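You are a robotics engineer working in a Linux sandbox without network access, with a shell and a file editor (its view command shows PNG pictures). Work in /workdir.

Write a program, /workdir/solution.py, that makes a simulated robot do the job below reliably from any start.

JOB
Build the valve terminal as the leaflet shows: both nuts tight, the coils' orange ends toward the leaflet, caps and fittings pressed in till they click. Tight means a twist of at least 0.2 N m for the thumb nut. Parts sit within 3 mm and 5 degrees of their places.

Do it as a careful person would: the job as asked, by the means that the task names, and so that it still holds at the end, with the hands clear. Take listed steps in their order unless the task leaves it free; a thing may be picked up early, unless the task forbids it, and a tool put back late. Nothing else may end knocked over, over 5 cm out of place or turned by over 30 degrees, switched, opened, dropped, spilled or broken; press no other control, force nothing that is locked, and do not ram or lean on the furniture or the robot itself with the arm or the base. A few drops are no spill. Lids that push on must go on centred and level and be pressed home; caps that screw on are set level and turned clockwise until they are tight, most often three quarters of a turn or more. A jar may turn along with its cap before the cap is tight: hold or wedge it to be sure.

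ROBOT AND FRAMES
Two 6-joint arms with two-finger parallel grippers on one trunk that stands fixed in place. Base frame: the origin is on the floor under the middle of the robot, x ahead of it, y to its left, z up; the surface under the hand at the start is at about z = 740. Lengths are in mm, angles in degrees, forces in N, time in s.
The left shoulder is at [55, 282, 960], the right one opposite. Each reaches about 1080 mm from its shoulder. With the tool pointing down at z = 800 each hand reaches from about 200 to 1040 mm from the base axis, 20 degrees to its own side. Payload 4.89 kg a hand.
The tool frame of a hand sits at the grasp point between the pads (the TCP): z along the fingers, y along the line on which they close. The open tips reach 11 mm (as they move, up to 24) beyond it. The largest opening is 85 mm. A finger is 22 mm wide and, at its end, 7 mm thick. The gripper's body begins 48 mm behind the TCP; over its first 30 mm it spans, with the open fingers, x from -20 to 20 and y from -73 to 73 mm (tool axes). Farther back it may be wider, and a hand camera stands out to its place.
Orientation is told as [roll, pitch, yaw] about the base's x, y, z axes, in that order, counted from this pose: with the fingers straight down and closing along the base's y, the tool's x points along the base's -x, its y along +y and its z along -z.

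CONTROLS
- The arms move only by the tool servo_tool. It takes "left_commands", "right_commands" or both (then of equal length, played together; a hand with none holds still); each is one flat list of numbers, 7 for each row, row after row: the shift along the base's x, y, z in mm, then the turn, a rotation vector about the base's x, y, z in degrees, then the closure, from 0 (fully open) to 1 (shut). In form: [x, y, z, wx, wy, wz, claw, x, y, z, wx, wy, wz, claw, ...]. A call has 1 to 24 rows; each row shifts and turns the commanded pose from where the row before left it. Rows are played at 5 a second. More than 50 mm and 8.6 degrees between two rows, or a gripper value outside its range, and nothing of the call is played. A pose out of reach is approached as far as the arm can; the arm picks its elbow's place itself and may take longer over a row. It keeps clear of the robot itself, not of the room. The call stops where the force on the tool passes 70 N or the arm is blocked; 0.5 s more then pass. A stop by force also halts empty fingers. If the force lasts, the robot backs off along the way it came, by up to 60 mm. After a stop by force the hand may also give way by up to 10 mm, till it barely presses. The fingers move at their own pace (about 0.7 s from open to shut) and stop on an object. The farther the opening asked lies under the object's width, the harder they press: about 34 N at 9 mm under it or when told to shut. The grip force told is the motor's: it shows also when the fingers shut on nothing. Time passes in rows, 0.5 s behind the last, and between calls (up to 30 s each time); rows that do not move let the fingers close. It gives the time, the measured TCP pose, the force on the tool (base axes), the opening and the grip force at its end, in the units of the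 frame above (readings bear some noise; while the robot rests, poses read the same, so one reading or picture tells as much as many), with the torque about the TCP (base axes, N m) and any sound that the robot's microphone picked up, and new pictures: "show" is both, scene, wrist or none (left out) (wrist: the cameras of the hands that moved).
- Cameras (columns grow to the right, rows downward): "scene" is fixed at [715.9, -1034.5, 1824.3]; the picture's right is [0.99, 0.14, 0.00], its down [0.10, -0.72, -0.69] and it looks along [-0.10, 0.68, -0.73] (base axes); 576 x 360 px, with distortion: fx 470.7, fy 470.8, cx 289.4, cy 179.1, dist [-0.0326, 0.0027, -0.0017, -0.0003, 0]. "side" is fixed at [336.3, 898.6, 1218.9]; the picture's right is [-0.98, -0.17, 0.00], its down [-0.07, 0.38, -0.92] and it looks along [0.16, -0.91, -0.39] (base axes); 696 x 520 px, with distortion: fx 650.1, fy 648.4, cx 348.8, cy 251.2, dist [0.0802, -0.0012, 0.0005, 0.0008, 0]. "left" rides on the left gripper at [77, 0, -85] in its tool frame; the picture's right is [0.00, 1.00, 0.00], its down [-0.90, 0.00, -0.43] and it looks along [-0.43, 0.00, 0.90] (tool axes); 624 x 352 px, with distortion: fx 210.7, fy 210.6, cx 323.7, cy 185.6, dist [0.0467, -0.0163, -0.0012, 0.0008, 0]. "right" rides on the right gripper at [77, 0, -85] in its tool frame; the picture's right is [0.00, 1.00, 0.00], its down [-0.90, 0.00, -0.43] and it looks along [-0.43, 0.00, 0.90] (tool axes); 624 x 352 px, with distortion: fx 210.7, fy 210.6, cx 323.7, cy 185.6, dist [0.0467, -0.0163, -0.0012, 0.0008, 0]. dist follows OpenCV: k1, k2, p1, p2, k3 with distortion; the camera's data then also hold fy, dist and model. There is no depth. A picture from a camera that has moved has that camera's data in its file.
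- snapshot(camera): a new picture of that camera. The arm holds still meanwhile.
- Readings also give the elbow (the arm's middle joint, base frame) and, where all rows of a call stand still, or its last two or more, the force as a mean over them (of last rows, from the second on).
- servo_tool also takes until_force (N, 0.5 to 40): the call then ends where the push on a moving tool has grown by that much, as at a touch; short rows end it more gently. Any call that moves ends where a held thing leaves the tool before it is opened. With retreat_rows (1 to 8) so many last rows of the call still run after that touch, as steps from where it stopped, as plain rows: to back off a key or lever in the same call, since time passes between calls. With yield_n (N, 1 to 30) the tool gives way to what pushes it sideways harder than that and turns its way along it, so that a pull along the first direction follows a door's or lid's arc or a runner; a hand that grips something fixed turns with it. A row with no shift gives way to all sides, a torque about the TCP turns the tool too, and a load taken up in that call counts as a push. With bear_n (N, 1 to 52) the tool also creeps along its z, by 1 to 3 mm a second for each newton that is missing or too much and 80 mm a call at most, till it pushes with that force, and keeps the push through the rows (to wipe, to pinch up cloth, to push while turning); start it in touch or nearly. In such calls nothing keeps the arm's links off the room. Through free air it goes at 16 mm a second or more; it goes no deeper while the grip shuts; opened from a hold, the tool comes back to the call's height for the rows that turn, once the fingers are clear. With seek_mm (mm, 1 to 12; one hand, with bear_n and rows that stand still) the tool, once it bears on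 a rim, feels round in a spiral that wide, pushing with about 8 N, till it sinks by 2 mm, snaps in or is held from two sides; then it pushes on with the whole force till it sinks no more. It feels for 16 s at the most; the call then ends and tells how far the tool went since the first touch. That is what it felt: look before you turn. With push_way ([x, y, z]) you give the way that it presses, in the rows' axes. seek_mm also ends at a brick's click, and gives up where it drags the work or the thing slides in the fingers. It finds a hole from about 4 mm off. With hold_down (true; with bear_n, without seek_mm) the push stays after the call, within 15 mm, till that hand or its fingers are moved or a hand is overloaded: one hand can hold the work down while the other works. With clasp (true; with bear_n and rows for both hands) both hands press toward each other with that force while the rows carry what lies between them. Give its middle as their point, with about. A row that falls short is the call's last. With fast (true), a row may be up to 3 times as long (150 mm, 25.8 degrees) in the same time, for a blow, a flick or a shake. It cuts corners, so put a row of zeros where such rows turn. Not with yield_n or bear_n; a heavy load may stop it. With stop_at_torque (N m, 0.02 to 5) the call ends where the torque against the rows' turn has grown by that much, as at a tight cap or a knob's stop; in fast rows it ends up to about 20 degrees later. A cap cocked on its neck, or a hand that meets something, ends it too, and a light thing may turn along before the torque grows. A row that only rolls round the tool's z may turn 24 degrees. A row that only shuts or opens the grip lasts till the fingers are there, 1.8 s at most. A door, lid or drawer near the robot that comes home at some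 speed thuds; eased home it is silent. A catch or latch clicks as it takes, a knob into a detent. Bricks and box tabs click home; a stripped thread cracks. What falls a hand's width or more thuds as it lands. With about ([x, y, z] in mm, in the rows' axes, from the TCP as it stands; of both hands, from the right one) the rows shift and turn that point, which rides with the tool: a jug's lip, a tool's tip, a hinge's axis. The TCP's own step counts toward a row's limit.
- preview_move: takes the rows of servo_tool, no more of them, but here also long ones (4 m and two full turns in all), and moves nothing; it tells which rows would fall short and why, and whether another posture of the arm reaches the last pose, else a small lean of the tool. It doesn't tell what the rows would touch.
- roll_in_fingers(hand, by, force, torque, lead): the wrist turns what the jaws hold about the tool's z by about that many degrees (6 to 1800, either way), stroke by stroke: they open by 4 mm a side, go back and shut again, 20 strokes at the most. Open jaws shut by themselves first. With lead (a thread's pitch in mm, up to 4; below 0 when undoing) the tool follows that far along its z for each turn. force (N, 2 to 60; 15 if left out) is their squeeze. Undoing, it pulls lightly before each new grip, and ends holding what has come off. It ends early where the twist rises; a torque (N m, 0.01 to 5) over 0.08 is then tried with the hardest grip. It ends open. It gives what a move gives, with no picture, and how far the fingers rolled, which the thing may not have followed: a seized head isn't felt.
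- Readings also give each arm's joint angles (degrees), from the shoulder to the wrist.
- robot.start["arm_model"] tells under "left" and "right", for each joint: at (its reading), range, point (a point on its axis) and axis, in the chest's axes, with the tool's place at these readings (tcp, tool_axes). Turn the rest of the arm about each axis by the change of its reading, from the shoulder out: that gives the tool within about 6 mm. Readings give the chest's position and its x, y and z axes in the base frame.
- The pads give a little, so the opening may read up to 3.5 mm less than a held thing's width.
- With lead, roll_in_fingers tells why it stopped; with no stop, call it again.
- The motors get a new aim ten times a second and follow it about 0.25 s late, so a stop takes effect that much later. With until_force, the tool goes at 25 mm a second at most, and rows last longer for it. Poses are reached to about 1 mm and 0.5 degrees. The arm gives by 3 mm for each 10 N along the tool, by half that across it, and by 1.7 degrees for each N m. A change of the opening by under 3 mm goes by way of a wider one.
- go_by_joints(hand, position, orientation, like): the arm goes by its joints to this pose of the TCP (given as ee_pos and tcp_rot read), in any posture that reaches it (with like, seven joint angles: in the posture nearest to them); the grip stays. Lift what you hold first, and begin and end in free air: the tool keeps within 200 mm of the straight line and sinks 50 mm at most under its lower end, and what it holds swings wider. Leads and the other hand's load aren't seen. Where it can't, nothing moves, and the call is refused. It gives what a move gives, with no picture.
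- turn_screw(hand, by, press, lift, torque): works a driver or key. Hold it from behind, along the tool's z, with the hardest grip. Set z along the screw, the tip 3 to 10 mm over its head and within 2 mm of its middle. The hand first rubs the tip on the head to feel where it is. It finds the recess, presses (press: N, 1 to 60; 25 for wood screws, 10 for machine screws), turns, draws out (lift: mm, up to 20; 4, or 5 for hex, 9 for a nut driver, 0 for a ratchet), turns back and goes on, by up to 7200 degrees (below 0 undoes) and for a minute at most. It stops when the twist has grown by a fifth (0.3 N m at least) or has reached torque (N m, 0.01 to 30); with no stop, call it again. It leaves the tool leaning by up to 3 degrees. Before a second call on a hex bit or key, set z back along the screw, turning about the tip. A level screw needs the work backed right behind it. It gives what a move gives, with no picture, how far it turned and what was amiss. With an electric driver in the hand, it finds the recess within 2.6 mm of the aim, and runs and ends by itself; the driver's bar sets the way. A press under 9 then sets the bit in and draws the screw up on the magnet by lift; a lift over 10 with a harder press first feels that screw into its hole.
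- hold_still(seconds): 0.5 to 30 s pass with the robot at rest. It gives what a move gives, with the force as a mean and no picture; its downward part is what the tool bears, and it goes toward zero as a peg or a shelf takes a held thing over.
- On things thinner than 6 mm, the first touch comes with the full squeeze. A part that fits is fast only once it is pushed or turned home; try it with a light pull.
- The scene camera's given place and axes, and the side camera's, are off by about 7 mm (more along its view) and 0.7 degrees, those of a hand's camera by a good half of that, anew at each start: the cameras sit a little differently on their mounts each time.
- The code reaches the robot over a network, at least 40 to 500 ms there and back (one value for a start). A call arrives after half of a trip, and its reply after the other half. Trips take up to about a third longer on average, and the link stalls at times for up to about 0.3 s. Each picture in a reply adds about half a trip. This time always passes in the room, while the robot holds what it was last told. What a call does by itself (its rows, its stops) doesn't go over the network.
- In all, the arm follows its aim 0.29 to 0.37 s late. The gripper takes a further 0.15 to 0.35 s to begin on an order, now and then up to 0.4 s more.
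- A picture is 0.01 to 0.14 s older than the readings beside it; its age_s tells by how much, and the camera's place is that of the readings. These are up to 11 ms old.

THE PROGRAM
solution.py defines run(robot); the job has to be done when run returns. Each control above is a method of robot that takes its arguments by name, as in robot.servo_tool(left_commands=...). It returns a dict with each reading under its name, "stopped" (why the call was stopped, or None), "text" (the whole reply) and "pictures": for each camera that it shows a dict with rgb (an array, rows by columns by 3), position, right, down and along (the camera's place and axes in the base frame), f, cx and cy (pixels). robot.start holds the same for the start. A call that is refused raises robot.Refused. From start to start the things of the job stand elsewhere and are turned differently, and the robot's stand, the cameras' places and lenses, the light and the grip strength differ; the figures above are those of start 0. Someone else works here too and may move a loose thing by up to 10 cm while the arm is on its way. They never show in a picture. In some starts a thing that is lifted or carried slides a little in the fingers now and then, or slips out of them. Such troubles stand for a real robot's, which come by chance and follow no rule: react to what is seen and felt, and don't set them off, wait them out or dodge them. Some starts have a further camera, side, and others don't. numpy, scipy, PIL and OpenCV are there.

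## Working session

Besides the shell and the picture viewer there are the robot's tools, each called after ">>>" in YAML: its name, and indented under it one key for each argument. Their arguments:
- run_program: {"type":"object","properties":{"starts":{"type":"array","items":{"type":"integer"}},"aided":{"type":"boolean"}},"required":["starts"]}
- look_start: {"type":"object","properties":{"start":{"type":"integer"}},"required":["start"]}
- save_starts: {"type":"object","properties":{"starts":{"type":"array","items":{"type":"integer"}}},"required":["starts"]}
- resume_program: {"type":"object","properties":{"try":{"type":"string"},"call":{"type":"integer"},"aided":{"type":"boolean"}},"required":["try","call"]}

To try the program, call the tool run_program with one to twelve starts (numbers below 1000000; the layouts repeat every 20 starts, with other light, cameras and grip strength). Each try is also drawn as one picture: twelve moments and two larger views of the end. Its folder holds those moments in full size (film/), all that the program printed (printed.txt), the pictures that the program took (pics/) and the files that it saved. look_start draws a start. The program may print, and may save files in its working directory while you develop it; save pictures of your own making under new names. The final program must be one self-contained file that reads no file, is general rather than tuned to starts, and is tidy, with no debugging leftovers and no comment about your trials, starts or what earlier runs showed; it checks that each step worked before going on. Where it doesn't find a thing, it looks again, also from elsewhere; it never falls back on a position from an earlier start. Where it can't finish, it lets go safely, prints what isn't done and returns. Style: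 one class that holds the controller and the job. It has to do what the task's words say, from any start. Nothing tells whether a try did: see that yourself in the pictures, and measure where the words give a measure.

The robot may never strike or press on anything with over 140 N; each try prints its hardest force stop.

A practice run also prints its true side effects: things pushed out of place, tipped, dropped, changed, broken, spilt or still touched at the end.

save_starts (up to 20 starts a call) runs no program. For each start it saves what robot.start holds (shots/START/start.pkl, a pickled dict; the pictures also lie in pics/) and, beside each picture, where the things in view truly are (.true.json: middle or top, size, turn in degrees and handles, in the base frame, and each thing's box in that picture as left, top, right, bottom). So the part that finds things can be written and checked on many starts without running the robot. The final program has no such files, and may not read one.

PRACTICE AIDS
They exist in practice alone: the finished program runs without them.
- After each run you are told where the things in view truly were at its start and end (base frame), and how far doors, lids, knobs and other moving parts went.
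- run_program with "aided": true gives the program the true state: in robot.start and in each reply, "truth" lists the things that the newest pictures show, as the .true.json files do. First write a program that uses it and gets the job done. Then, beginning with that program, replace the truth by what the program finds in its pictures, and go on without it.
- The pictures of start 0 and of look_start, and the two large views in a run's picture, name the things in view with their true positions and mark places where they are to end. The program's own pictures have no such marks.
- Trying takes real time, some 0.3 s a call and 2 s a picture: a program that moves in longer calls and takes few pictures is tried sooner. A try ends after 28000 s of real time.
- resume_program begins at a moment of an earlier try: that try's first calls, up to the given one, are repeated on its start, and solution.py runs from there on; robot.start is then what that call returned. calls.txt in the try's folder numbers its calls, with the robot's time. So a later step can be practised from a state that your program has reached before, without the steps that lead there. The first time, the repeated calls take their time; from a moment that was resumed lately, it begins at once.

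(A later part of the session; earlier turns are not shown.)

```bash
cd /workdir && cat src/e_* src/f_*
```

```text
    # Finding things

    def things(self, skip=None):
        """Models and poses of all that stands in the work area."""
        placed = [(part.kind, part.pose) for part in self.parts if part is not skip and part.pose is not None]
        return [(MODELS[kind], pose) for kind, pose in [*self.fixtures.items(), *placed]]

    def screens(self, place, skip=None, within=110):
        """The things that may hide a part at this place."""
        return [(model, pose) for model, pose in self.things(skip) if np.ptp(model.corners[:, 2]) > 12 and
                norm((place - apply(pose, np.clip(apply(inv(pose), place), model.corners.min(0), model.corners.max(0))))[:2]) < within]

    def best_views(self, views, place, count=4, others=()):
        """The nearest views that show a place."""
        around = place + 9 * np.vstack([np.eye(3), -np.eye(3)[:2]])

        def worth(view):
            eye = view.pose[:3, 3]
            seen = shown(view, project(view, around))
            for other in others:
                met = cast(*other, eye, unit(around - eye)).min(1)
                seen &= met > norm(around - eye, axis=1) - 8
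            return seen.mean() ** 2 * (seen.mean() > 0.3) / norm(place - eye)
        ranked = sorted(((worth(view), index) for index, view in enumerate(views)), reverse=True)
        return [views[index] for value, index in ranked[:count] if value > 0]

    def evidence(self, views, paints, heights, ground):
        """For each paint and height, a map of how well the views agree that this paint is there."""
        xs, ys = self.deck[0, 3] + np.arange(-330, 430, 2.5), self.deck[1, 3] + np.arange(-560, 560, 2.5)
        maps = NS(xs=xs, ys=ys, heights=heights, paints={paint: [] for paint in paints})
        for height in heights:
            points = np.stack(np.broadcast_arrays(xs[:, None], ys, self.table + height), -1)
            total, sums = np.zeros(points.shape[:2]), {paint: np.zeros(points.shape[:2]) for paint in paints}
            under = ground[self.cells(points)] - self.table
            free = under < height + np.where(under < DECK - 2, 4, -5)
            for view in views:
                eye, pixels = view.pose[:3, 3], project(view, points)
                distance = norm(points - eye, axis=2)
                seen = shown(view, pixels) & (distance < 520) & free
                if 'leaflet' in self.fixtures:
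                    seen[seen] = cast(MODELS['leaflet'], self.fixtures['leaflet'], eye, unit(points[seen] - eye))[:, 0] > distance[seen]
                if seen.any():
                    colours, weight = sample(view.image, pixels)[seen][None], (250 / distance[seen]) ** 4
                    total[seen] += weight
                    for paint in paints:
                        sums[paint][seen] += weight * likeness(colours, PAINTS[paint])[0]
            for paint in paints:
                maps.paints[paint].append((sums[paint] / (total + 0.03)).astype(np.float32))
        return maps

    def key_paint(self, kind, solid):
        return 'dull brass' if kind == 'nut' else MODELS[kind].paints[solid]

    def seeds(self, maps, kind, solid, count):
        """Places (and turns, if it is long) where one solid of a thing may be."""
        _, low, high = MODELS[kind].solids[solid]
        length, width, _ = np.ptp(np.vstack([low, high]), axis=0) / 2.5
        found = []
        for yaw in np.arange(0, 180, 15 if length < 50 else 5) if length > 1.5 * width or length > 40 else [None]:
            span = np.arange(-int(length * 0.6 + 6), int(length * 0.6 + 7))
            x, y = np.moveaxis(np.stack(np.meshgrid(span, span, indexing='ij'), -1) @ turn(0, 0, yaw or 0)[:2, :2], -1, 0)
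            beyond = np.hypot(x, y) - width / 2 if kind in ROUND else np.maximum(abs(x) - length / 2, abs(y) - width / 2)
            inner, outer = beyond < -0.3, (beyond > 1) & (beyond < 4)
            kernel = (inner / inner.sum() - 0.6 * outer / outer.sum()).astype(np.float32)
            for height, layer in zip(maps.heights, maps.paints[self.key_paint(kind, solid)]):
                response = cv2.filter2D(layer, -1, kernel, borderType=cv2.BORDER_CONSTANT)
                for i, j in np.argwhere((response > 0.15) & (response >= cv2.dilate(response, np.ones((9, 9))))):
                    found.append((response[i, j], np.array([maps.xs[i], maps.ys[j], self.table + height]), yaw))
        kept = []
        for _, place, yaw in sorted(found, key=lambda seed: -seed[0]):
            if len(kept) < count and all(norm((place - other)[:2]) > 10 + length / 2 for other, _ in kept):
                kept.append((place, yaw))
        return kept

    def guesses(self, kind, solid, place, yaw):
        """For each side that a thing can rest on, poses that put one of its solids at a place, at that height or on the table."""
        sets = []
        for rest in restings(kind):
            if yaw is None:
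                yaws = [0] if kind in ROUND and abs(rest[2, 2]) > 0.5 else np.arange(0, 360, 20)
            else:
                yaws = yaw + np.arange(0, 360, 90)
            turns = [turn(0, 0, angle) @ rest for angle in yaws]
            poses = np.array([frame(place - rotation @ MODELS[kind].middles[solid], rotation) for rotation in turns])
            resting = poses.copy()
            resting[:, 2, 3] += self.table - lowest(kind, poses)
            sets.append(resting if kind in FURNITURE else np.concatenate([resting, poses[lowest(kind, poses) > self.table]]))
        return sets

    def climb(self, views, kind, pose, spread, rounds=4, count=90):
        """Improves a pose by trying random ones around it, nearer each round."""
        for index in range(rounds):
            steps = self.random.normal(size=(count, 6)) * spread * 0.7 ** index * self.random.random((count, 1))
            steps[0] = 0
            centre, poses = middle(kind, pose), np.tile(np.eye(4), (count, 1, 1))
            poses[:, :3, :3] = Rotation.from_rotvec(steps[:, 3:], degrees=True).as_matrix() @ pose[:3, :3]
            poses[:, :3, 3] = centre + steps[:, :3] - poses[:, :3, :3] @ MODELS[kind].middles[0]
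            poses[:, 2, 3] += np.maximum(self.table - lowest(kind, poses), 0)
            scores = resemblance(views, MODELS[kind], poses)
            pose = poses[scores.argmax()]
        return pose, scores.max()

    def settle(self, views, kind, pose, others, ground):
        """Fits a pose to the edges; a thing that rests level is set exactly level. Gives the pose and its merit."""
        model = MODELS[kind]
        if kind in FURNITURE:
            pose, share = fit(views, model, pose, [8, 8, 0.01, 0.001, 0.001, 4], others, (8, 5, 3, 2))
            return pose, merit(views, kind, pose, share, others)
        free, share = fit(views, model, pose, [4, 4, 3, 6, 6, 8], others)
        options = [(free, merit(views, kind, free, share, others), 1)]
        rest = max((rest[2] for rest in restings(kind)), key=lambda up: up @ free[2, :3])
        if kind in ROUND and abs(free[2, 2]) < 0.7:
            rest = unit(free[2, :3] * [1, 1, 0])
        if rest @ free[2, :3] > np.cos(np.radians(16)):
            rotation = swing(free[:3, :3] @ rest, UP) @ free[:3, :3]
            level = frame(middle(kind, free) - rotation @ model.middles[0], rotation)
            above = lowest(kind, level) - self.table
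            floors = [floor for floor in (0, TRAY_FLOOR) if abs(above - floor) < 3.5]
            for floor in floors or [above]:
                trial, share = fit(views, model, raised(level, floor - above), [3, 3, 0.02 if floors else 3, 0.02, 0.02, 5], others, (3, 2, 1.5))
                even = floors and abs(ground[self.cells(apply(trial, skin(kind)))] - self.table - floor).max() < 1
                options.append((trial, merit(views, kind, trial, share, others), 1.3 if even else 1.08))
        return max(options, key=lambda option: option[1] * option[2])[:2]

    def search(self, views, kind, starts, ground=None):
        """Refines guessed poses. Gives those at which the views show a thing of this kind, the likeliest first, with their merits."""
        model, found = MODELS[kind], []
        size = np.ptp(model.corners, axis=0).max()
        spread = np.r_[np.array([5, 5, 4]) * (1 + size / 250), [min(14, 900 / size)] * 3]
        for sets in starts:
            place = apply(sets[0], model.corners.mean(0)[None])[:, 0].mean(0)
            others = self.screens(place)
            near = [view for view in views if view.pose[0, 3] > self.deck[0, 3]] if kind == 'leaflet' else self.best_views(views, place, 5, others)
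            if not near:
                continue
            rough = []
            for poses in sets:
                scores = resemblance(near, model, poses)
                if scores.max() > 0.1:
                    rough.append(self.climb(near, kind, poses[scores.argmax()], spread * [1, 1, kind not in FURNITURE, 0, 0, 1]))
            best = max([score for _, score in rough], default=0)
            rough = [pose for pose, score in rough if score > max(0.2, 0.75 * best)]
            if kind not in FURNITURE:
                rough += [self.climb(near, kind, pose, spread * 0.8)[0] for pose in rough if self.plausible(kind, pose, ground, 12)]
            for pose in rough:
                if self.plausible(kind, pose, ground, 12):
                    pose, value = self.settle(near, kind, pose, others, ground)
                    if self.plausible(kind, pose, ground, 5):
                        found.append((read_dial(near, pose) if kind == 'gauge' else pose, value * (1 if tilt(pose) < 1 else 0.9)))
        return sorted(found, key=lambda item: -item[1])

    def plausible(self, kind, pose, ground, doubt):
        """Whether a part at this pose would rest on something and not be sunk into it."""
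        if ground is None:
            return True
        points = apply(pose, skin(kind))
        if kind in FITTINGS and tilt(pose) < 15:
            points = np.vstack([points[points[:, 2] > pose[2, 3] + STEM], pose[:3, 3] + [0, 0, STEM]])
            if abs(pose[2, 3] - self.table - TRAY_FLOOR / 2) < doubt:
                return np.percentile(points[:, 2] - ground[self.cells(points)], 25) > -doubt
        gaps = points[:, 2] - ground[self.cells(points)]
        return np.percentile(gaps, 25) > -doubt and gaps.min() < doubt + 2

    def starts(self, maps, kind, count):
        """Guessed poses: some for each seed in the maps, and for fittings one for each hole of the rack."""
        starts = [self.guesses(kind, solid, place, yaw) for solid in KEY_SOLIDS.get(kind, (0,)) for place, yaw in self.seeds(maps, kind, solid, count)]
        if kind in FITTINGS and 'rack' in self.fixtures:
            starts += [[(self.fixtures['rack'] @ frame((*at, RACK_TOP - STEM)))[None]] for at in RACK_HOLES]
        return starts

    def find_parts(self, views, spare):
        """Gives each loose part a pose from these views, or none. So many spare seeds are tried for each kind."""
        loose = [part for part in self.parts if not part.seated]
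        last = [(part.kind, part.pose) for part in loose if part.pose is not None]
        for part in loose:
            part.pose, part.merit = None, 0
        kinds, ground, found = sorted({part.kind for part in loose}), self.relief(self.things()), []
        paints = {self.key_paint(kind, solid) for kind in kinds for solid in KEY_SOLIDS.get(kind, (0,))}
        maps = self.evidence(views, paints, (7, 16, 27, 38, 48) + ((60, 72, 84) if len(loose) < len(self.parts) else ()), ground)
        for kind in kinds:
            starts = self.starts(maps, kind, sum(part.kind == kind for part in self.parts) + spare * (2 if kind == 'gauge' else 1))
            starts += [[pose[None]] for other, pose in last if other == kind]
            found += [(value, kind, pose) for pose, value in self.search(views, kind, starts, ground)]
        for value, kind, pose in sorted(found, key=lambda item: -item[0] * 0.75 ** self.disputes(*item[1:])):
            free = [part for part in loose if part.kind == kind and part.pose is None]
            if free and value > LEAST_MERIT and not any(overlap(kind, pose, part.kind, part.pose) for part in self.parts if part.pose is not None):
                free[0].pose, free[0].merit = pose, value

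    def disputes(self, kind, pose):
        """How often a close look or the fingers have not found a part of this kind at this pose."""
        return sum(other == kind and norm(middle(kind, pose) - middle(kind, where)) < 4 and pose[:3, 2] @ where[:3, 2] > 0.9
                   for other, where in self.disputed)

    def find_furniture(self, views):
        """Finds the leaflet, which stands behind the manifold, then the trays and the rack."""
        behind = [[np.array([self.deck @ frame((x, y + shift, -DECK), turn(0, 0, yaw))
                             for x in range(200, 310, 12) for shift in (-20, 0, 20) for yaw in (-6, 0, 6)])] for y in (-60, 0, 60)]
        last, maps = {kind: self.fixtures.pop(kind) for kind in FURNITURE if kind in self.fixtures}, None
        for kind in FURNITURE:
            if kind != 'leaflet' and maps is None:
                maps = self.evidence(views, [MODELS[name].paints[0] for name in FURNITURE[1:]], (10,), self.relief(self.things()))
            starts = behind if kind == 'leaflet' else self.starts(maps, kind, 4)
            found = self.search(views, kind, starts + ([[last[kind][None]]] if kind in last else []))
            if found or kind in last:
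                self.fixtures[kind] = found[0][0] if found else last[kind]

    # Planning

    def cells(self, points):
        """The cells of the height maps under points."""
        index = np.clip((points[..., :2] - MAP_CORNER) / CELL + 0.5, 0, np.array(MAP_SIZE) - 1).astype(int)
        return index[..., 0], index[..., 1]

    def relief(self, things):
        """A map of the height of the table and of these things on it."""
        top = np.full(MAP_SIZE, self.table, np.float32)
        for model, pose in things:
            normals = model.normals @ pose[:3, :3].T
            offsets = model.offsets + normals @ pose[:3, 3] + 0.4 * (abs(normals[:, 2]) < 0.5)
            rise = np.where(abs(normals[:, 2]) < 1e-6, 1e-6, normals[:, 2])
            for (_, low, high), first, flat in zip(model.solids, model.first, model.flat):
                if not flat:
                    faces = slice(first, first + len(low) + 2)
                    rows, columns = (slice(index.min(), index.max() + 1) for index in self.cells(apply(pose, np.vstack([low, high]))))
                    heights = (offsets[faces] - (np.moveaxis(np.mgrid[rows, columns], 0, -1) * CELL + MAP_CORNER) @ normals[faces, :2].T) / rise[faces]
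                    roof, floor = heights[..., rise[faces] > 0].min(-1), heights[..., rise[faces] < 0].max(-1)
                    top[rows, columns] = np.maximum(top[rows, columns], np.where(roof >= floor, roof, 0))
        return top

    def obstacles(self, things):
        """Height maps grown by each of the margins, and one grown by the radius of the wrist."""
        top = self.relief(things)
        disc = lambda radius: cv2.getStructuringElement(cv2.MORPH_ELLIPSE, (2 * int(radius / CELL) + 1,) * 2)
        grown = [cv2.dilate(top + np.float32(1 + margin / 2 * (top > self.table + TRAY_FLOOR + 2)), disc(margin)) for margin in MARGINS]
        return NS(top=top, grown=np.stack(grown, -1), wide=cv2.dilate(top, np.ones((int(100 / CELL),) * 2)))

    def posture(self, hand, poses):
        """The arm at tool poses: its stretch from shoulder to wrist, its last and first joint angles and the middles of its wrist's housings."""
        axis, shoulder = poses[..., :3, 2], self.shoulder[hand]
        wrist = poses[..., :3, 3] - WRIST * axis - shoulder
        pan = np.arctan2(wrist[..., 1], wrist[..., 0]) + SIDE[hand] * np.arcsin(np.minimum(WRIST_OFFSET / norm(wrist[..., :2], axis=-1), 1))
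        across = np.stack([-np.sin(pan), np.cos(pan), 0 * pan], -1)
        out = unit(np.cross(axis, across))
        arm = wrist - WRIST_LINK * out + SIDE[hand] * WRIST_OFFSET * across
        roll = np.arctan2(-(poses[..., :3, 1] * out).sum(-1), -(poses[..., :3, 0] * out).sum(-1))
        housings = shoulder + np.stack([wrist, wrist - WRIST_LINK * out, arm], -2)
        return NS(stretch=norm(arm, axis=-1), roll=np.degrees(roll), pan=np.degrees(pan), housings=housings)

    def room(self, obstacles, poses, width):
        """How many of the margins the hand keeps at each pose."""
        points = apply(poses, hand_points(round(width)))
        return (points[..., 2:] > obstacles.grown[self.cells(points)]).all(1).sum(1)

    def costs(self, hand, obstacles, poses, width, rise):
        """How awkward each tool pose is, when it is come to from that much higher; endless where it cannot be taken."""
        lean = np.degrees(np.arccos(np.clip(-poses[:, 2, 2], -1, 1)))
        arm, above = self.posture(hand, poses), self.posture(hand, raised(poses, rise))
        stretch = np.maximum(arm.stretch, above.stretch)
        cost = (lean / 22) ** 2 + (arm.roll / 130) ** 4 + abs(arm.roll) / 400 + (stretch / LONGEST) ** 2 + 2 * (stretch / LONGEST) ** 30
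        usable = (lean < 58) & (stretch < LONGEST) & (arm.stretch > 230) & (abs(arm.roll) < 166)
        usable &= (arm.housings[..., 2] - 62 > obstacles.wide[self.cells(arm.housings)]).all(1)
        cost[~usable] = np.inf
        if usable.any():
            cost[usable] += np.array(MARGIN_COSTS)[self.room(obstacles, poses[usable], width + 2 * LEAST_GAP)]
        return cost

    def plan(self, part, goals, pose=None, obstacles=None):
        """The cheapest way to take a part and bring it to one of the goal poses, or None."""
        obstacles = obstacles or self.obstacles(self.things(part))
        sources = likewise(part.kind, part.pose if pose is None else pose)
        askew = 5 * (1 - np.eye(len(sources), len(goals))) * (part.kind == 'gauge' and tilt(part.pose) < 5)
        best = None
        for grasp in grasps(part.kind):
            if best and grasp.cost + 1 >= best.cost:
                break
            picks, places = sources @ grasp.tool, goals @ grasp.tool
            if max(picks[:, 2, 2].min(), places[:, 2, 2].min()) > -0.53:
                continue
            for hand in HANDS:
                there = self.costs(hand, obstacles, places, grasp.width, KINDS[part.kind].lead + 10)
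                if np.isfinite(there.min()):
                    here = self.costs(hand, obstacles, picks, grasp.width, LOOK_RISE) + self.misgivings(picks)
                    costs = grasp.cost + here[:, None] + there + askew + 0.2 * (hand != self.busy)
                    source, goal = np.unravel_index(costs.argmin(), costs.shape)
                    if costs.min() < (best.cost if best else np.inf):
                        best = NS(cost=costs.min(), hand=hand, grasp=grasp, pick=picks[source], source=sources[source], goal=goals[goal], goals=goals)
        if best:
            kept = self.room(obstacles, best.pick[None], best.grasp.width + 2 * LEAST_GAP)[0]
            best.opening = best.grasp.width + 2 * (LEAST_GAP + min(MARGINS[kept - 1] / 2, 5))
        return best

    def misgivings(self, picks):
        """An extra cost for picks like those that have failed."""
        return sum(4 * np.exp(-(norm(picks[:, :3, 3] - tried[:3, 3], axis=1) / 15) ** 2) * (picks[:, :3, 1] @ tried[:3, 1]) ** 8 for tried in self.failed_picks)

    def spare_goals(self, part, rest):
        """Poses on a free stretch of table in front of the manifold in which a part can be laid down."""
        taken = (self.relief(self.things(part)) > self.table + 1).astype(np.uint8)
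        free = cv2.distanceTransform(1 - taken, cv2.DIST_L2, 5) * CELL
        spots = apply(self.deck, np.mgrid[-230:-90:10, -260:261:10, -DECK:1 - DECK].reshape(3, -1).T)
        needed = np.ptp(MODELS[part.kind].corners, axis=0).max() / 2 + 55
        stretch = np.max([self.posture(hand, np.array([frame(spot, DOWN) for spot in spots])).stretch for hand in HANDS], 0)
        spot = spots[np.argmax(np.minimum(free[self.cells(spots)], needed) - np.maximum(stretch - 600, 0) / 20)]
        poses = np.array([frame(spot - turn(0, 0, yaw) @ rest @ MODELS[part.kind].middles[0], turn(0, 0, yaw) @ rest) for yaw in range(0, 360, 30)])
        poses[:, 2, 3] += self.table - lowest(part.kind, poses)
        return np.concatenate([likewise(part.kind, pose)[::12] for pose in poses]) if part.kind in ROUND else poses

    def route(self, hand, goal):
        """Corners of a way to a tool pose that clears everything, with what the hand holds."""
        start, end = self.attitude(hand, self.tool(hand)), self.attitude(hand, goal)
        obstacles = self.obstacles(self.things())
        points = hand_points(round(max(self.width(hand), FULL_WIDTH * (1 - self.claw[hand]) if not self.load else 0)))
        if self.load and self.load.hand == hand:
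            points = np.vstack([points, apply(self.load.grip, skin(self.load.part.kind))])
        corners, front = [start, end], self.deck[0, 3] + 150
        if norm(end[:2] - start[:2]) > 160 or abs(end[5] - start[5]) > 60:
            corners[1:1] = [np.r_[front, corner[1:]] for corner in (start, end) if corner[0] > front + 30]
        way = [start]
        for first, second in zip(corners, corners[1:]):
            steps = np.linspace(first, second, int(norm(second[:2] - first[:2]) / 12 + norm(second[3:] - first[3:]) / 6) + 2)
            swept = apply(np.array([self.pose_of(step) for step in steps]), points)
            needed = (obstacles.grown[self.cells(swept)] - swept[..., 2:] + steps[:, 2, None, None]).max((0, 1)) + 10
            height = needed[needed < max(needed[0], first[2], second[2]) + 60].max()
            way += [np.r_[corner[:2], max(corner[2], height), corner[3:]] for corner in (first, second)]
        return way[1:] + [end]
```

```bash
cd /workdir && cat src/g_*
```

```text
    # Surveying

    def spot_manifold(self, views):
        """Matches the pattern of the four gaskets. Gives how well it agrees and the manifold's rough pose."""
        xs, ys = np.arange(250, 1050, 2.0), np.arange(-700, 700, 2.0)
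        plane = np.stack(np.broadcast_arrays(xs[:, None], ys, self.table + DECK), -1)
        best = (0, None)
        for view in views:
            grey = sample(view.image.mean(2), project(view, plane))
            for yaw in range(-24, 25, 4):
                x, y = np.moveaxis(np.moveaxis(np.mgrid[-46:47:2, -112:113:2], 0, -1) @ turn(0, 0, yaw)[:2, :2], -1, 0)
                pattern = cv2.GaussianBlur(1 - np.float32((abs(x) < 40) & (abs(y) < 90) & (abs(y % 50 - 25) < 13)), (0, 0), 1)
                _, score, _, (column, row) = cv2.minMaxLoc(cv2.matchTemplate(grey, pattern, cv2.TM_CCOEFF_NORMED))
                if score > best[0]:
                    best = score, frame(plane[row + 23, column + 56], turn(0, 0, yaw))
        return best

    def set_deck(self, pose):
        self.deck, self.table = pose, pose[2, 3] - DECK
        self.fixtures.update({'manifold': pose, 'posts': pose, 'surroundings': pose})

    def find_manifold(self):
        score, pose = self.spot_manifold([self.look(hand) for hand in HANDS])
        for hand, x, y in (('left', 560, 120), ('right', 560, -200), ('left', 720, 200), ('right', 720, -320)):
            if score > 0.8:
                break
            self.park(HANDS[hand == 'left'])
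            self.set_opening(hand, 0)
            self.move(hand, frame((x, y, self.table + 300), DOWN), still=2, show=True)
            self.parked.discard(hand)
            score, pose = max((score, pose), self.spot_manifold([self.look(hand)]), key=lambda match: match[0])
        if score < 0.65:
            raise self.Trouble('the manifold is not to be seen')
        self.set_deck(pose)

    def calibrate(self, views):
        """Finds the manifold's pose and both cameras' mounts together, then their colour balance. Gives the share of edges met."""
        slack, drift = [30, 30, 6, 0.01, 0.01, 10] + [10, 10, 10, 2, 2, 2] * 2, np.zeros(18)
        for reach in (12, 9, 7, 5, 3, 2, 2, 1.5):
            rows = []
            for view in views:
                view.pose = view.wrist @ self.mount[view.hand]
                points, pull, miss, weight = edge_misses(view, MODELS['manifold'], self.deck, reach, [(MODELS['posts'], self.deck)])
                mounts = [-levers(view.pose, points, pull) * (hand == view.hand) for hand in HANDS]
                rows.append((np.hstack([levers(self.deck, points, pull), *mounts]), miss, weight))
            step, _ = robust_step(*map(np.concatenate, zip(*rows)), reach / 5, slack, drift)
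            drift += step
            self.set_deck(self.deck @ twist(step[:6]))
            self.mount = {hand: self.mount[hand] @ twist(part) for hand, part in zip(HANDS, step[6:].reshape(2, 6))}
        for hand in HANDS:
            pixels = np.vstack([view.rgb[view.open > 0][::7] for view in views if view.hand == hand]).astype(float)
            bluish = np.log((pixels[:, 2] + 4) / (pixels[:, 0] + 4))
            self.balance[hand] = np.float32(TABLE_COLOUR / np.median(pixels[(bluish > 0.04) & (bluish < 0.7) & (pixels[:, 1] > 50)], 0))
        for view in views:
            self.develop(view)
        return min(fit([view for view in views if view.hand == hand][:4], MODELS['manifold'], self.deck, [0.01] * 6,
                       [(MODELS['posts'], self.deck)], (1.5,))[1] for hand in HANDS)

    def sweep(self, jitter):
        """Views of the manifold from all round and of the whole bench, by both hands."""
        views = []
        for hand in sorted(HANDS, key=lambda hand: hand != self.busy):
            side, shift = SIDE[hand], self.random.uniform(-jitter, jitter, 3) * [1, 1, 0]
            for yaw, lean in ((0, 22), (80, 15), (125, 0), (-90, -20)):
                views.append(self.look_at(hand, self.deck[:3, 3] + shift, yaw * side, (0, lean), 220))
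            for x, y, lean in ((60, 120, 0), (190, 290, -12), (190, 410, -12), (10, 390, 0), (-175, 370, 0), (-175, 125, 0)):
                rotation = turn(0, lean, 0) @ DOWN
                views.append(self.look_from(hand, frame(self.deck[:3, 3] + shift + [x, y * side, 235] - rotation @ LENS, rotation)))
        return views

    def circle(self, place):
        """Views of one place from three sides."""
        hand = min(HANDS, key=lambda hand: norm(place - self.shoulder[hand]))
        yaws = (0, 60, -60) if place[0] > self.deck[0, 3] + 150 else (0, 100, -100)
        return [self.look_at(hand, np.r_[place[:2], self.table + 15], yaw, (0, 0), 230) for yaw in yaws]

    def survey(self):
        """Finds the furniture and all loose parts anew; where one is missing or in doubt, looks again from elsewhere."""
        views = [] if self.focus is None else self.circle(self.focus)
        loose = [part for part in self.parts if not part.seated]
        for jitter, spare in ((0, 5), (50, 10), (70, 15)):
            views += self.sweep(jitter)
            self.calibrated = self.calibrated or self.calibrate(views) > 0.5
            if self.calibrated:
                self.find_furniture(views)
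                self.find_parts(views, spare)
                doubtful = [part for part in loose if part.pose is not None and (part.merit < SURE_MERIT or tilt(part.pose) > 1)]
                for part in doubtful:
                    views += self.circle(middle(part.kind, part.pose))
                if doubtful:
                    self.find_parts(views, spare)
                if all(part.merit > FAIR_MERIT for part in loose):
                    break
        if not self.calibrated:
            raise self.Trouble('the cameras cannot be calibrated on the manifold')
        self.focus = None

    def dispute(self, part, why):
        """Notes that a part is not as it was believed to be."""
        self.disputed.append((part.kind, part.pose))
        self.focus, part.seated = middle(part.kind, part.pose), False
        raise self.Trouble(f'the {part.kind} {why}')

    def confirm(self, view, part):
        """Checks in a close view, if that shows the place, that a part lies where it is believed to, and refines its pose."""
        others = self.screens(part.pose[:3, 3], part)
        if self.best_views([view], middle(part.kind, part.pose), others=others):
            resting = abs(part.pose[2, :3]).max() > 0.9999 or abs(part.pose[2, 2]) < 0.01
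            slack = [3, 3, 0.05, 0.05, 0.05, 4] if resting else [1.5, 1.5, 0.3, 1, 1, 2]
            pose, share = fit([view], MODELS[part.kind], part.pose, slack, others, (6, 4, 3, 2, 1.5))
            value = merit([view], part.kind, pose, share, others)
            self.note('confirm', part.kind, round(value, 2), round(share, 2), (pose - part.pose)[:3, 3].round(1))
            if value < 0.3 / (1 + 2 * self.disputes(part.kind, part.pose)):
                self.dispute(part, 'is not where it was')
            part.pose = pose

    def note(self, *items):
        pass
```

```bash
cd /workdir && cat src/h_*
```

```text
    # Handling

    def aim(self, part, plan):
        """Goes over a part and looks at it and its neighbours once more. Gives the plan, made to fit what is seen."""
        for _ in range(3):
            self.set_opening(plan.hand, plan.opening)
            self.travel(plan.hand, raised(plan.pick, LOOK_RISE), still=2, show=True)
            view, place = self.look(plan.hand), middle(part.kind, part.pose)
            for other in self.parts:
                if other.pose is not None and not other.seated and norm(middle(other.kind, other.pose) - place) < 70:
                    self.confirm(view, other)
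            sources = likewise(part.kind, part.pose)
            plan.source = sources[np.argmax((sources[:, :3, :3] * plan.source[:3, :3]).sum((1, 2)))]
            plan.pick = plan.source @ plan.grasp.tool
            if self.room(self.obstacles(self.things(part)), plan.pick[None], plan.opening)[0] > 0:
                return plan
            plan = self.plan(part, plan.goals)
            if not plan:
                break
        raise self.Trouble(f'there is no room to grip the {part.kind}')

    def take(self, part, plan):
        """Picks a part up. Gives the plan that was followed."""
        plan = self.aim(part, plan)
        hand, pick, self.focus = plan.hand, plan.pick, middle(part.kind, part.pose)
        top = apply(plan.source, np.vstack(MODELS[part.kind].solids[0][1:]))[:, 2].max()
        entry = raised(pick, np.clip(top + 6 - apply(pick, hand_points(round(plan.opening)))[:, 2].min(), 15, 45))
        for pose in (entry, pick):
            if not self.lower(hand, pose):
                self.trim(hand, pose, 0.8)
            elif self.tool(hand)[2, 3] > pick[2, 3] + 2:
                self.failed_picks.append(pick)
                self.dispute(part, 'could not be reached: the fingers met something')
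        grip = inv(plan.grasp.tool)
        grip[[0, 2], 3] += (apply(inv(self.tool(hand)), middle(part.kind, plan.source)) - middle(part.kind, grip))[[0, 2]]
        self.open_to(hand, 0)
        self.note('gripped', part.kind, self.width(hand), round(plan.grasp.width, 1))
        if -4.5 < self.width(hand) - plan.grasp.width < 2.5:
            self.load, pose, part.pose = NS(hand=hand, part=part, grip=grip, width=self.width(hand)), part.pose, None
            if not self.lift(hand, 20, step=5, still=0, until_force=20):
                return plan
            self.load, part.pose = None, pose
        self.failed_picks.append(pick)
        self.open_to(hand, plan.opening)
        self.dispute(part, 'could not be taken')

    def check_grip(self):
        """Sees where the held part sits in the fingers; it may have slid or swung between the pads."""
        load = self.load
        view, kind = self.look(load.hand), load.part.kind
        model, pose = MODELS[kind], view.tool @ load.grip
        axes = frame(middle(kind, pose), view.tool[:3, :3])
        worth = lambda option: merit([view], kind, *option)
        kept = fit([view], model, pose, [0.7, 0.2, 0.15, 0.05, 0.3, 0.1], axes=axes)
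        steps = self.random.normal(size=(400, 6)) * [4, 0, 4, 0, 9, 0] * self.random.random((400, 1))
        trials = np.array([axes @ twist(step) @ inv(axes) @ pose for step in steps])
        starts = [pose, *trials[np.argsort(-resemblance([view], model, trials))[:4]]]
        slid = max((fit([view], model, start, [3, 0.2, 3, 0.05, 6, 0.1], axes=axes) for start in starts), key=worth)
        self.note('in hand', kind, *[(round(worth(o), 2), round(o[1], 2), (inv(axes) @ o[0] @ inv(pose) @ axes)[:3, 3].round(1), rotvec((inv(axes) @ o[0] @ inv(pose) @ axes)[:3, :3])[1].round(1)) for o in (kept, slid)])
        pose = (slid if worth(slid) > 1.2 * worth(kept) else kept)[0]
        load.grip = inv(view.tool) @ (read_dial([view], pose) if kind == 'gauge' else pose)

    def hover(self, goal, goals, height):
        """Brings the held part over its goal, by what a look at it shows. Gives the goal, which may be another of the same worth."""
        load = self.load
        first = raised(goal, height + 5) @ inv(load.grip)
        self.travel(load.hand, first, still=2, show=True)
        self.check_grip()
        costs = self.costs(load.hand, self.obstacles(self.things()), np.concatenate([goal[None], goals]) @ inv(load.grip), load.width, height)
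        if not np.isfinite(costs[0]) and np.isfinite(costs.min()):
            goal = goals[costs.argmin() - 1]
        second = raised(goal, height + 5) @ inv(load.grip)
        if norm(rotvec(first[:3, :3].T @ second[:3, :3])) > 6:
            self.travel(load.hand, second)
        self.trim(load.hand, raised(second, -5))
        return goal

    def let_go(self):
        """Opens the fingers and rises. The part is then believed to be where it was held. Gives a view of it."""
        load, self.load = self.load, None
        load.part.pose = self.tool(load.hand) @ load.grip
        self.open_to(load.hand, load.width + 2 * LEAST_GAP + 2)
        self.lift(load.hand, 20, step=7, still=0)
        self.lift(load.hand, 40, step=20, still=2, show=True)
        return self.look(load.hand)

    def gap(self, goal):
        """How far the held part still is above its goal."""
        return (self.tool(self.load.hand) @ self.load.grip - goal)[2, 3]

    def press(self, hand, force, **options):
        """Pushes straight down with a force, then eases off."""
        self.servo(hand, [[0] * 6] * 4, bear_n=force, push_way=[0, 0, -1], **options)

    def insert(self, plan):
        """Lowers the held part onto its seat; where it is caught on the way, feels for the hole, or lifts it and aims again."""
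        load, goal = self.load, plan.goal
        hand, part, spec = load.hand, load.part, KINDS[load.part.kind]
        resting = NUT_TRAVEL if part.kind == 'nut' else 0
        clicked = lambda: spec.clicks and 'snap' in self.heard
        home = lambda: self.gap(goal) < resting + 1.8 or clicked()
        for attempt in range(3):
            goal, self.heard = self.hover(goal, plan.goals, spec.lead), ''
            self.focus = goal[:3, 3]
            self.lower(hand, raised(goal, resting - 3) @ inv(load.grip), force=4, step=2.5)
            self.note('lowered', part.kind, round(self.gap(goal), 1), self.heard)
            for _ in range(3):
                if not home():
                    self.press(hand, 16 if spec.clicks else 10, seek_mm=2.5 + attempt)
                    self.note('sought', part.kind, round(self.gap(goal), 1), self.heard)
            if home():
                break
            self.lift(hand, spec.lead + 5 - self.gap(goal), step=6)
        else:
            raise self.Trouble(f'the {part.kind} does not go onto its seat')
        if spec.clicks and not clicked():
            self.press(hand, 25)
            self.note('pressed', part.kind, round(self.gap(goal), 1), self.heard)
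        view = self.let_go()
        part.pose = raised(goal, resting)
        if not self.seen_home([view], part) or spec.clicks and not clicked():
            self.push_home(part)

    def inspect(self, views, part):
        """Looks for a part at its seat. Gives the merit, and how far above the seat and how far turned it is seen."""
        others = self.screens(part.pose[:3, 3], part)
        pose, share = fit(views, MODELS[part.kind], part.pose, [0.3, 0.3, 4, 0.1, 0.1, 6], others)
        found = merit(views, part.kind, pose, share, others), pose[2, 3] - part.pose[2, 3], wrap(heading(pose) - heading(part.pose))
        self.note('inspect', part.kind, np.round(found, 2))
        return found

    def seen_home(self, views, part):
        value, rise, _ = self.inspect(views, part)
        return value > 0.3 and abs(rise) < 2

    def come_over(self, part, poses, opening):
        """Brings the better hand, open so far, over the best of these tool poses at a part. Gives the hand and the pose, or None."""
        obstacles = self.obstacles(self.things(part))
        costs = np.array([self.costs(hand, obstacles, poses, opening - 2 * LEAST_GAP, 30) - 0.5 * (hand == self.busy) for hand in HANDS])
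        if np.isfinite(costs.min()):
            index, which = np.unravel_index(costs.argmin(), costs.shape)
            self.set_opening(HANDS[index], opening)
            self.travel(HANDS[index], raised(poses[which], 22))
            self.trim(HANDS[index], raised(poses[which], 22), 0.7)
            return HANDS[index], poses[which]

    def push_home(self, part):
        """Pushes on top of a part with the finger tips, where they can get at it, and feels whether it is then at its seat's height."""
        spec = KINDS[part.kind]
        tips = frame((0, 0, spec.top + tip_reach(spec.straddle)), DOWN)
        chosen = self.come_over(part, likewise('nut', part.pose) @ tips, spec.straddle)
        if chosen:
            hand, pose = chosen
            self.heard = ''
            if self.lower(hand, raised(pose, -4), force=4, step=2.5):
                self.press(hand, 30 if spec.clicks else 8)
            rise = self.tool(hand)[2, 3] - pose[2, 3]
            self.note('pushed', part.kind, round(rise, 1), self.heard)
            self.lift(hand, 30)
            if abs(rise) > 2.2:
                self.dispute(part, 'is not on its seat')

    def tighten(self, part):
        """Runs a nut down its stud till the twist rises, and checks that it has come all the way."""
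        part.pose = self.deck @ part.seat
        chosen = self.come_over(part, likewise('nut', part.pose) @ frame((0, 0, 31.5), DOWN), 36)
        if not chosen:
            self.dispute(part, 'cannot be got at')
        hand, pose = chosen
        if self.lower(hand, pose):
            self.dispute(part, 'cannot be got at')
        for _ in range(6):
            self.trim(hand, frame(pose[:3, 3], swing(self.tool(hand)[:3, 2], -UP) @ self.tool(hand)[:3, :3]), 0.7)
            self.reply = self.robot.roll_in_fingers(hand=hand, by=1080, lead=1, torque=NUT_TORQUE)
            self.set_opening(hand, self.width(hand))
            if 'rose to the torque' in self.reply['text']:
                break
        else:
            self.dispute(part, 'does not get tight')
        self.lift(hand, 60, still=2, show=True)
        if not self.seen_home([self.look(hand)], part):
            self.push_home(part)

    def square(self, part):
        """Turns a coil straight on its tube by shutting the fingers on its flat sides."""
        chosen = self.come_over(part, likewise('bar', part.pose) @ frame((0, 0, 36), DOWN), 40)
        if chosen:
            hand, pose = chosen
            if not self.lower(hand, pose):
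                self.trim(hand, pose)
                self.open_to(hand, 20)
                self.open_to(hand, 34)
            self.lift(hand, 40)

    def lay_aside(self, part):
        """Lays a part on free table, nearer to upright if it is not. Gives whether that could be planned."""
        rests = sorted(restings(part.kind), key=lambda rest: -rest[2, 2])
        if part.kind in FITTINGS and tilt(part.pose) > 30:
            rests = rests[1:2] + rests[:1]
        for rest in rests:
            plan = rest[2, 2] > -0.5 and self.plan(part, self.spare_goals(part, rest))
            if plan:
                self.set_down(self.take(part, plan))
                return True
        return False

    def set_down(self, plan):
        load = self.load
        goal = self.hover(plan.goal, plan.goals, 12)
        self.lower(load.hand, raised(goal, -4) @ inv(load.grip), force=2, step=1.5)
        view = self.let_go()
        load.part.pose = goal
        self.confirm(view, load.part)

    def drag(self, part, goals):
        """Slides a part, with shut finger tips on its top, to where it can be gripped. Gives whether there is such a place."""
        obstacles, centre = self.obstacles(self.things(part)), middle(part.kind, part.pose)
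        fixed = self.relief([(MODELS[name], pose) for name, pose in self.fixtures.items()] + [(MODELS[other.kind], other.pose) for other in self.parts if other.seated])
        standing = self.relief([(MODELS[other.kind], other.pose) for other in self.parts if other is not part and other.pose is not None and other.kind in FITTINGS])
        points, top = apply(part.pose, skin(part.kind)), apply(part.pose, np.vstack(MODELS[part.kind].solids[0][1:]))[:, 2].max()
        points = points[points[:, 2] < points[:, 2].min() + 12]
        pushes = np.array([frame([*centre[:2], top + tip_reach(0)], turn(0, 0, yaw) @ DOWN) for yaw in range(-180, 180, 15)])
        options, best = [], None
        for distance, bearing in product((8, 14, 20, 26, 32, 40, 55), range(0, 360, 30)):
            shift = turn(0, 0, bearing)[:, 0] * distance
            swept = points + np.linspace(0.3, 1, 12)[:, None, None] * shift
            blocked = [(ground[self.cells(swept)] > swept[..., 2] + 2).any() for ground in (fixed, standing, obstacles.top)]
            if not blocked[0]:
                options.append((distance / 15 + 8 * blocked[1] + 3 * blocked[2], shift))
        for cost, shift in sorted(options, key=lambda option: option[0]):
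            if best and cost + 4 > best[0]:
                break
            plan = self.plan(part, goals, frame(shift) @ part.pose, obstacles)
            for hand in HANDS if plan else ():
                costs = sum(self.costs(hand, obstacles, frame(share * shift) @ pushes, -2 * LEAST_GAP, 30) for share in (0, 0.5, 1)) / 6
                if cost + plan.cost + costs.min() < (best[0] if best else np.inf):
                    best = cost + plan.cost + costs.min(), hand, pushes[costs.argmin()], shift
        if not best:
            return False
        _, hand, push, shift = best
        self.note('drag', part.kind, hand, shift.round(), round(best[0], 1))
        self.set_opening(hand, 0)
        self.travel(hand, raised(push, 50), still=2, show=True)
        self.confirm(self.look(hand), part)
        self.lower(hand, raised(push, 15))
        self.trim(hand, raised(push, 15), 0.8)
        if not self.lower(hand, raised(push, -5), force=4, step=2.5):
            self.dispute(part, 'is not under the fingers')
        count = int(norm(shift) / 3) + 1
        self.servo(hand, [[0] * 6] * 3 + [[*(shift + unit(shift)) / count, 0, 0, 0]] * count, bear_n=8)
        self.lift(hand, 30)
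        views, start, part.pose, self.focus = self.circle(centre + shift), part.pose, None, centre
        found = self.search(views, part.kind, [[np.array([frame(share * shift) @ start for share in np.linspace(0, 1.1, 12)])]], obstacles.top)
        if not found or found[0][1] < FAIR_MERIT:
            raise self.Trouble(f'the {part.kind} is not where it was slid to')
        part.pose = found[0][0]
        return True

    # The job

    def over_seat(self, part, goals):
        """Whether a loose part has come to stand on or in this seat, and has not been found amiss there."""
        offsets = inv(goals) @ part.pose
        near = (norm(offsets[:, :2, 3], axis=1) < 3) & (abs(offsets[:, 2, 3] - 3) < 6) & (np.trace(offsets[:, :3, :3], axis1=1, axis2=2) > 2.95)
        return near.any() and self.disputes(part.kind, goals[0]) < 2

    def fill(self, slot):
        """Brings a part of the right kind to a seat, by way of a better place if it cannot be brought directly."""
        kind, goals = slot.kind, likewise(slot.kind, self.deck @ slot.seat)
        for attempt in range(6):
            loose = [part for part in self.parts if part.kind == kind and not part.seated and part.pose is not None]
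            loose = [part for part in loose if (abs(apply(inv(self.deck), middle(kind, part.pose))[:2]) < [55, 185]).all()] or loose
            if not loose:
                raise self.Trouble(f'no {kind} is to be seen')
            there = [part for part in loose if self.over_seat(part, goals)]
            plans = [] if there else [(plan, part) for part in loose for plan in [self.plan(part, goals)] if plan]
            plan, part = min(plans, key=lambda item: item[0].cost) if plans else (None, (there or loose)[0])
            self.note('plan', kind, plan and (plan.hand, round(plan.cost, 1), plan.pick[:3, 3].round(), self.attitude(plan.hand, plan.pick)[3:].round(), self.attitude(plan.hand, plan.goal @ plan.grasp.tool)[3:].round(), round(plan.opening)))
            slot.pose, part.pose = part.pose, slot.pose
            if there:
                slot.pose = goals[0]
                return None if kind == 'nut' else self.push_home(slot)
            if kind == 'bar' and (not plan or plan.cost > 8 and not attempt) and self.drag(slot, goals):
                continue
            if plan:
                return self.insert(self.take(slot, plan))
            if not (self.lay_aside(slot) or self.drag(slot, goals)):
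                break
        self.dispute(slot, 'cannot be gripped where it is')

    def audit(self):
        """Looks over all that is seated; pushes home what is in doubt and turns coils straight."""
        views = [self.look_at(self.busy, apply(self.deck, (0, y, 30)), yaw, (0, 0), 190) for y in (120, 0, -120) for yaw in (0, 100 * SIDE[self.busy])]
        for part in self.parts:
            if part.seated:
                value, rise, turned = self.inspect(self.best_views(views, apply(part.pose, (0, 0, KINDS[part.kind].top))), part)
                if part.kind == 'coil' and (abs(turned) > 2.5 or value < 0.25):
                    self.square(part)
                if value < 0.25 or abs(rise) > 2:
                    self.push_home(part)

    def recover(self):
        """Frees the hand after a trouble and finds everything anew."""
        self.lift(self.busy, 40)
        if self.load:
            load = self.load
            goals = np.concatenate([self.spare_goals(load.part, rest) for rest in restings(load.part.kind)])
            costs = self.costs(load.hand, self.obstacles(self.things()), goals @ inv(load.grip), load.width, 30) + 5 * (1 - goals[:, 2, 2])
            self.set_down(NS(goal=goals[costs.argmin()], goals=goals))
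        self.survey()

    def build(self):
        self.find_manifold()
        self.survey()
        troubles, upset = 0, False
        while True:
            try:
                if upset:
                    self.recover()
                upset = False
                for slot in self.parts:
                    if not slot.seated:
                        self.fill(slot)
                        if slot.kind == 'nut':
                            self.tighten(slot)
                        slot.seated = True
                return self.audit()
            except self.Trouble as trouble:
                print(f'Trouble: {trouble}.')
                troubles, upset = troubles + 1, True
                if troubles > MOST_TROUBLES:
                    raise

    def run(self):
        try:
            self.build()
        except (self.Trouble, self.robot.Refused) as trouble:
            print(f'Giving up: {trouble}.')
        if self.load:
            self.lower(self.load.hand, raised(self.tool(self.load.hand), -300), force=3)
            self.let_go()
        for hand in HANDS:
            self.park(hand)
        missing = [part.kind for part in self.parts if not part.seated]
        print('Not done: ' + ', '.join(missing) + '.' if missing else 'The valve terminal is built.')


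def run(robot):
    ValveTerminal(robot).run()
```

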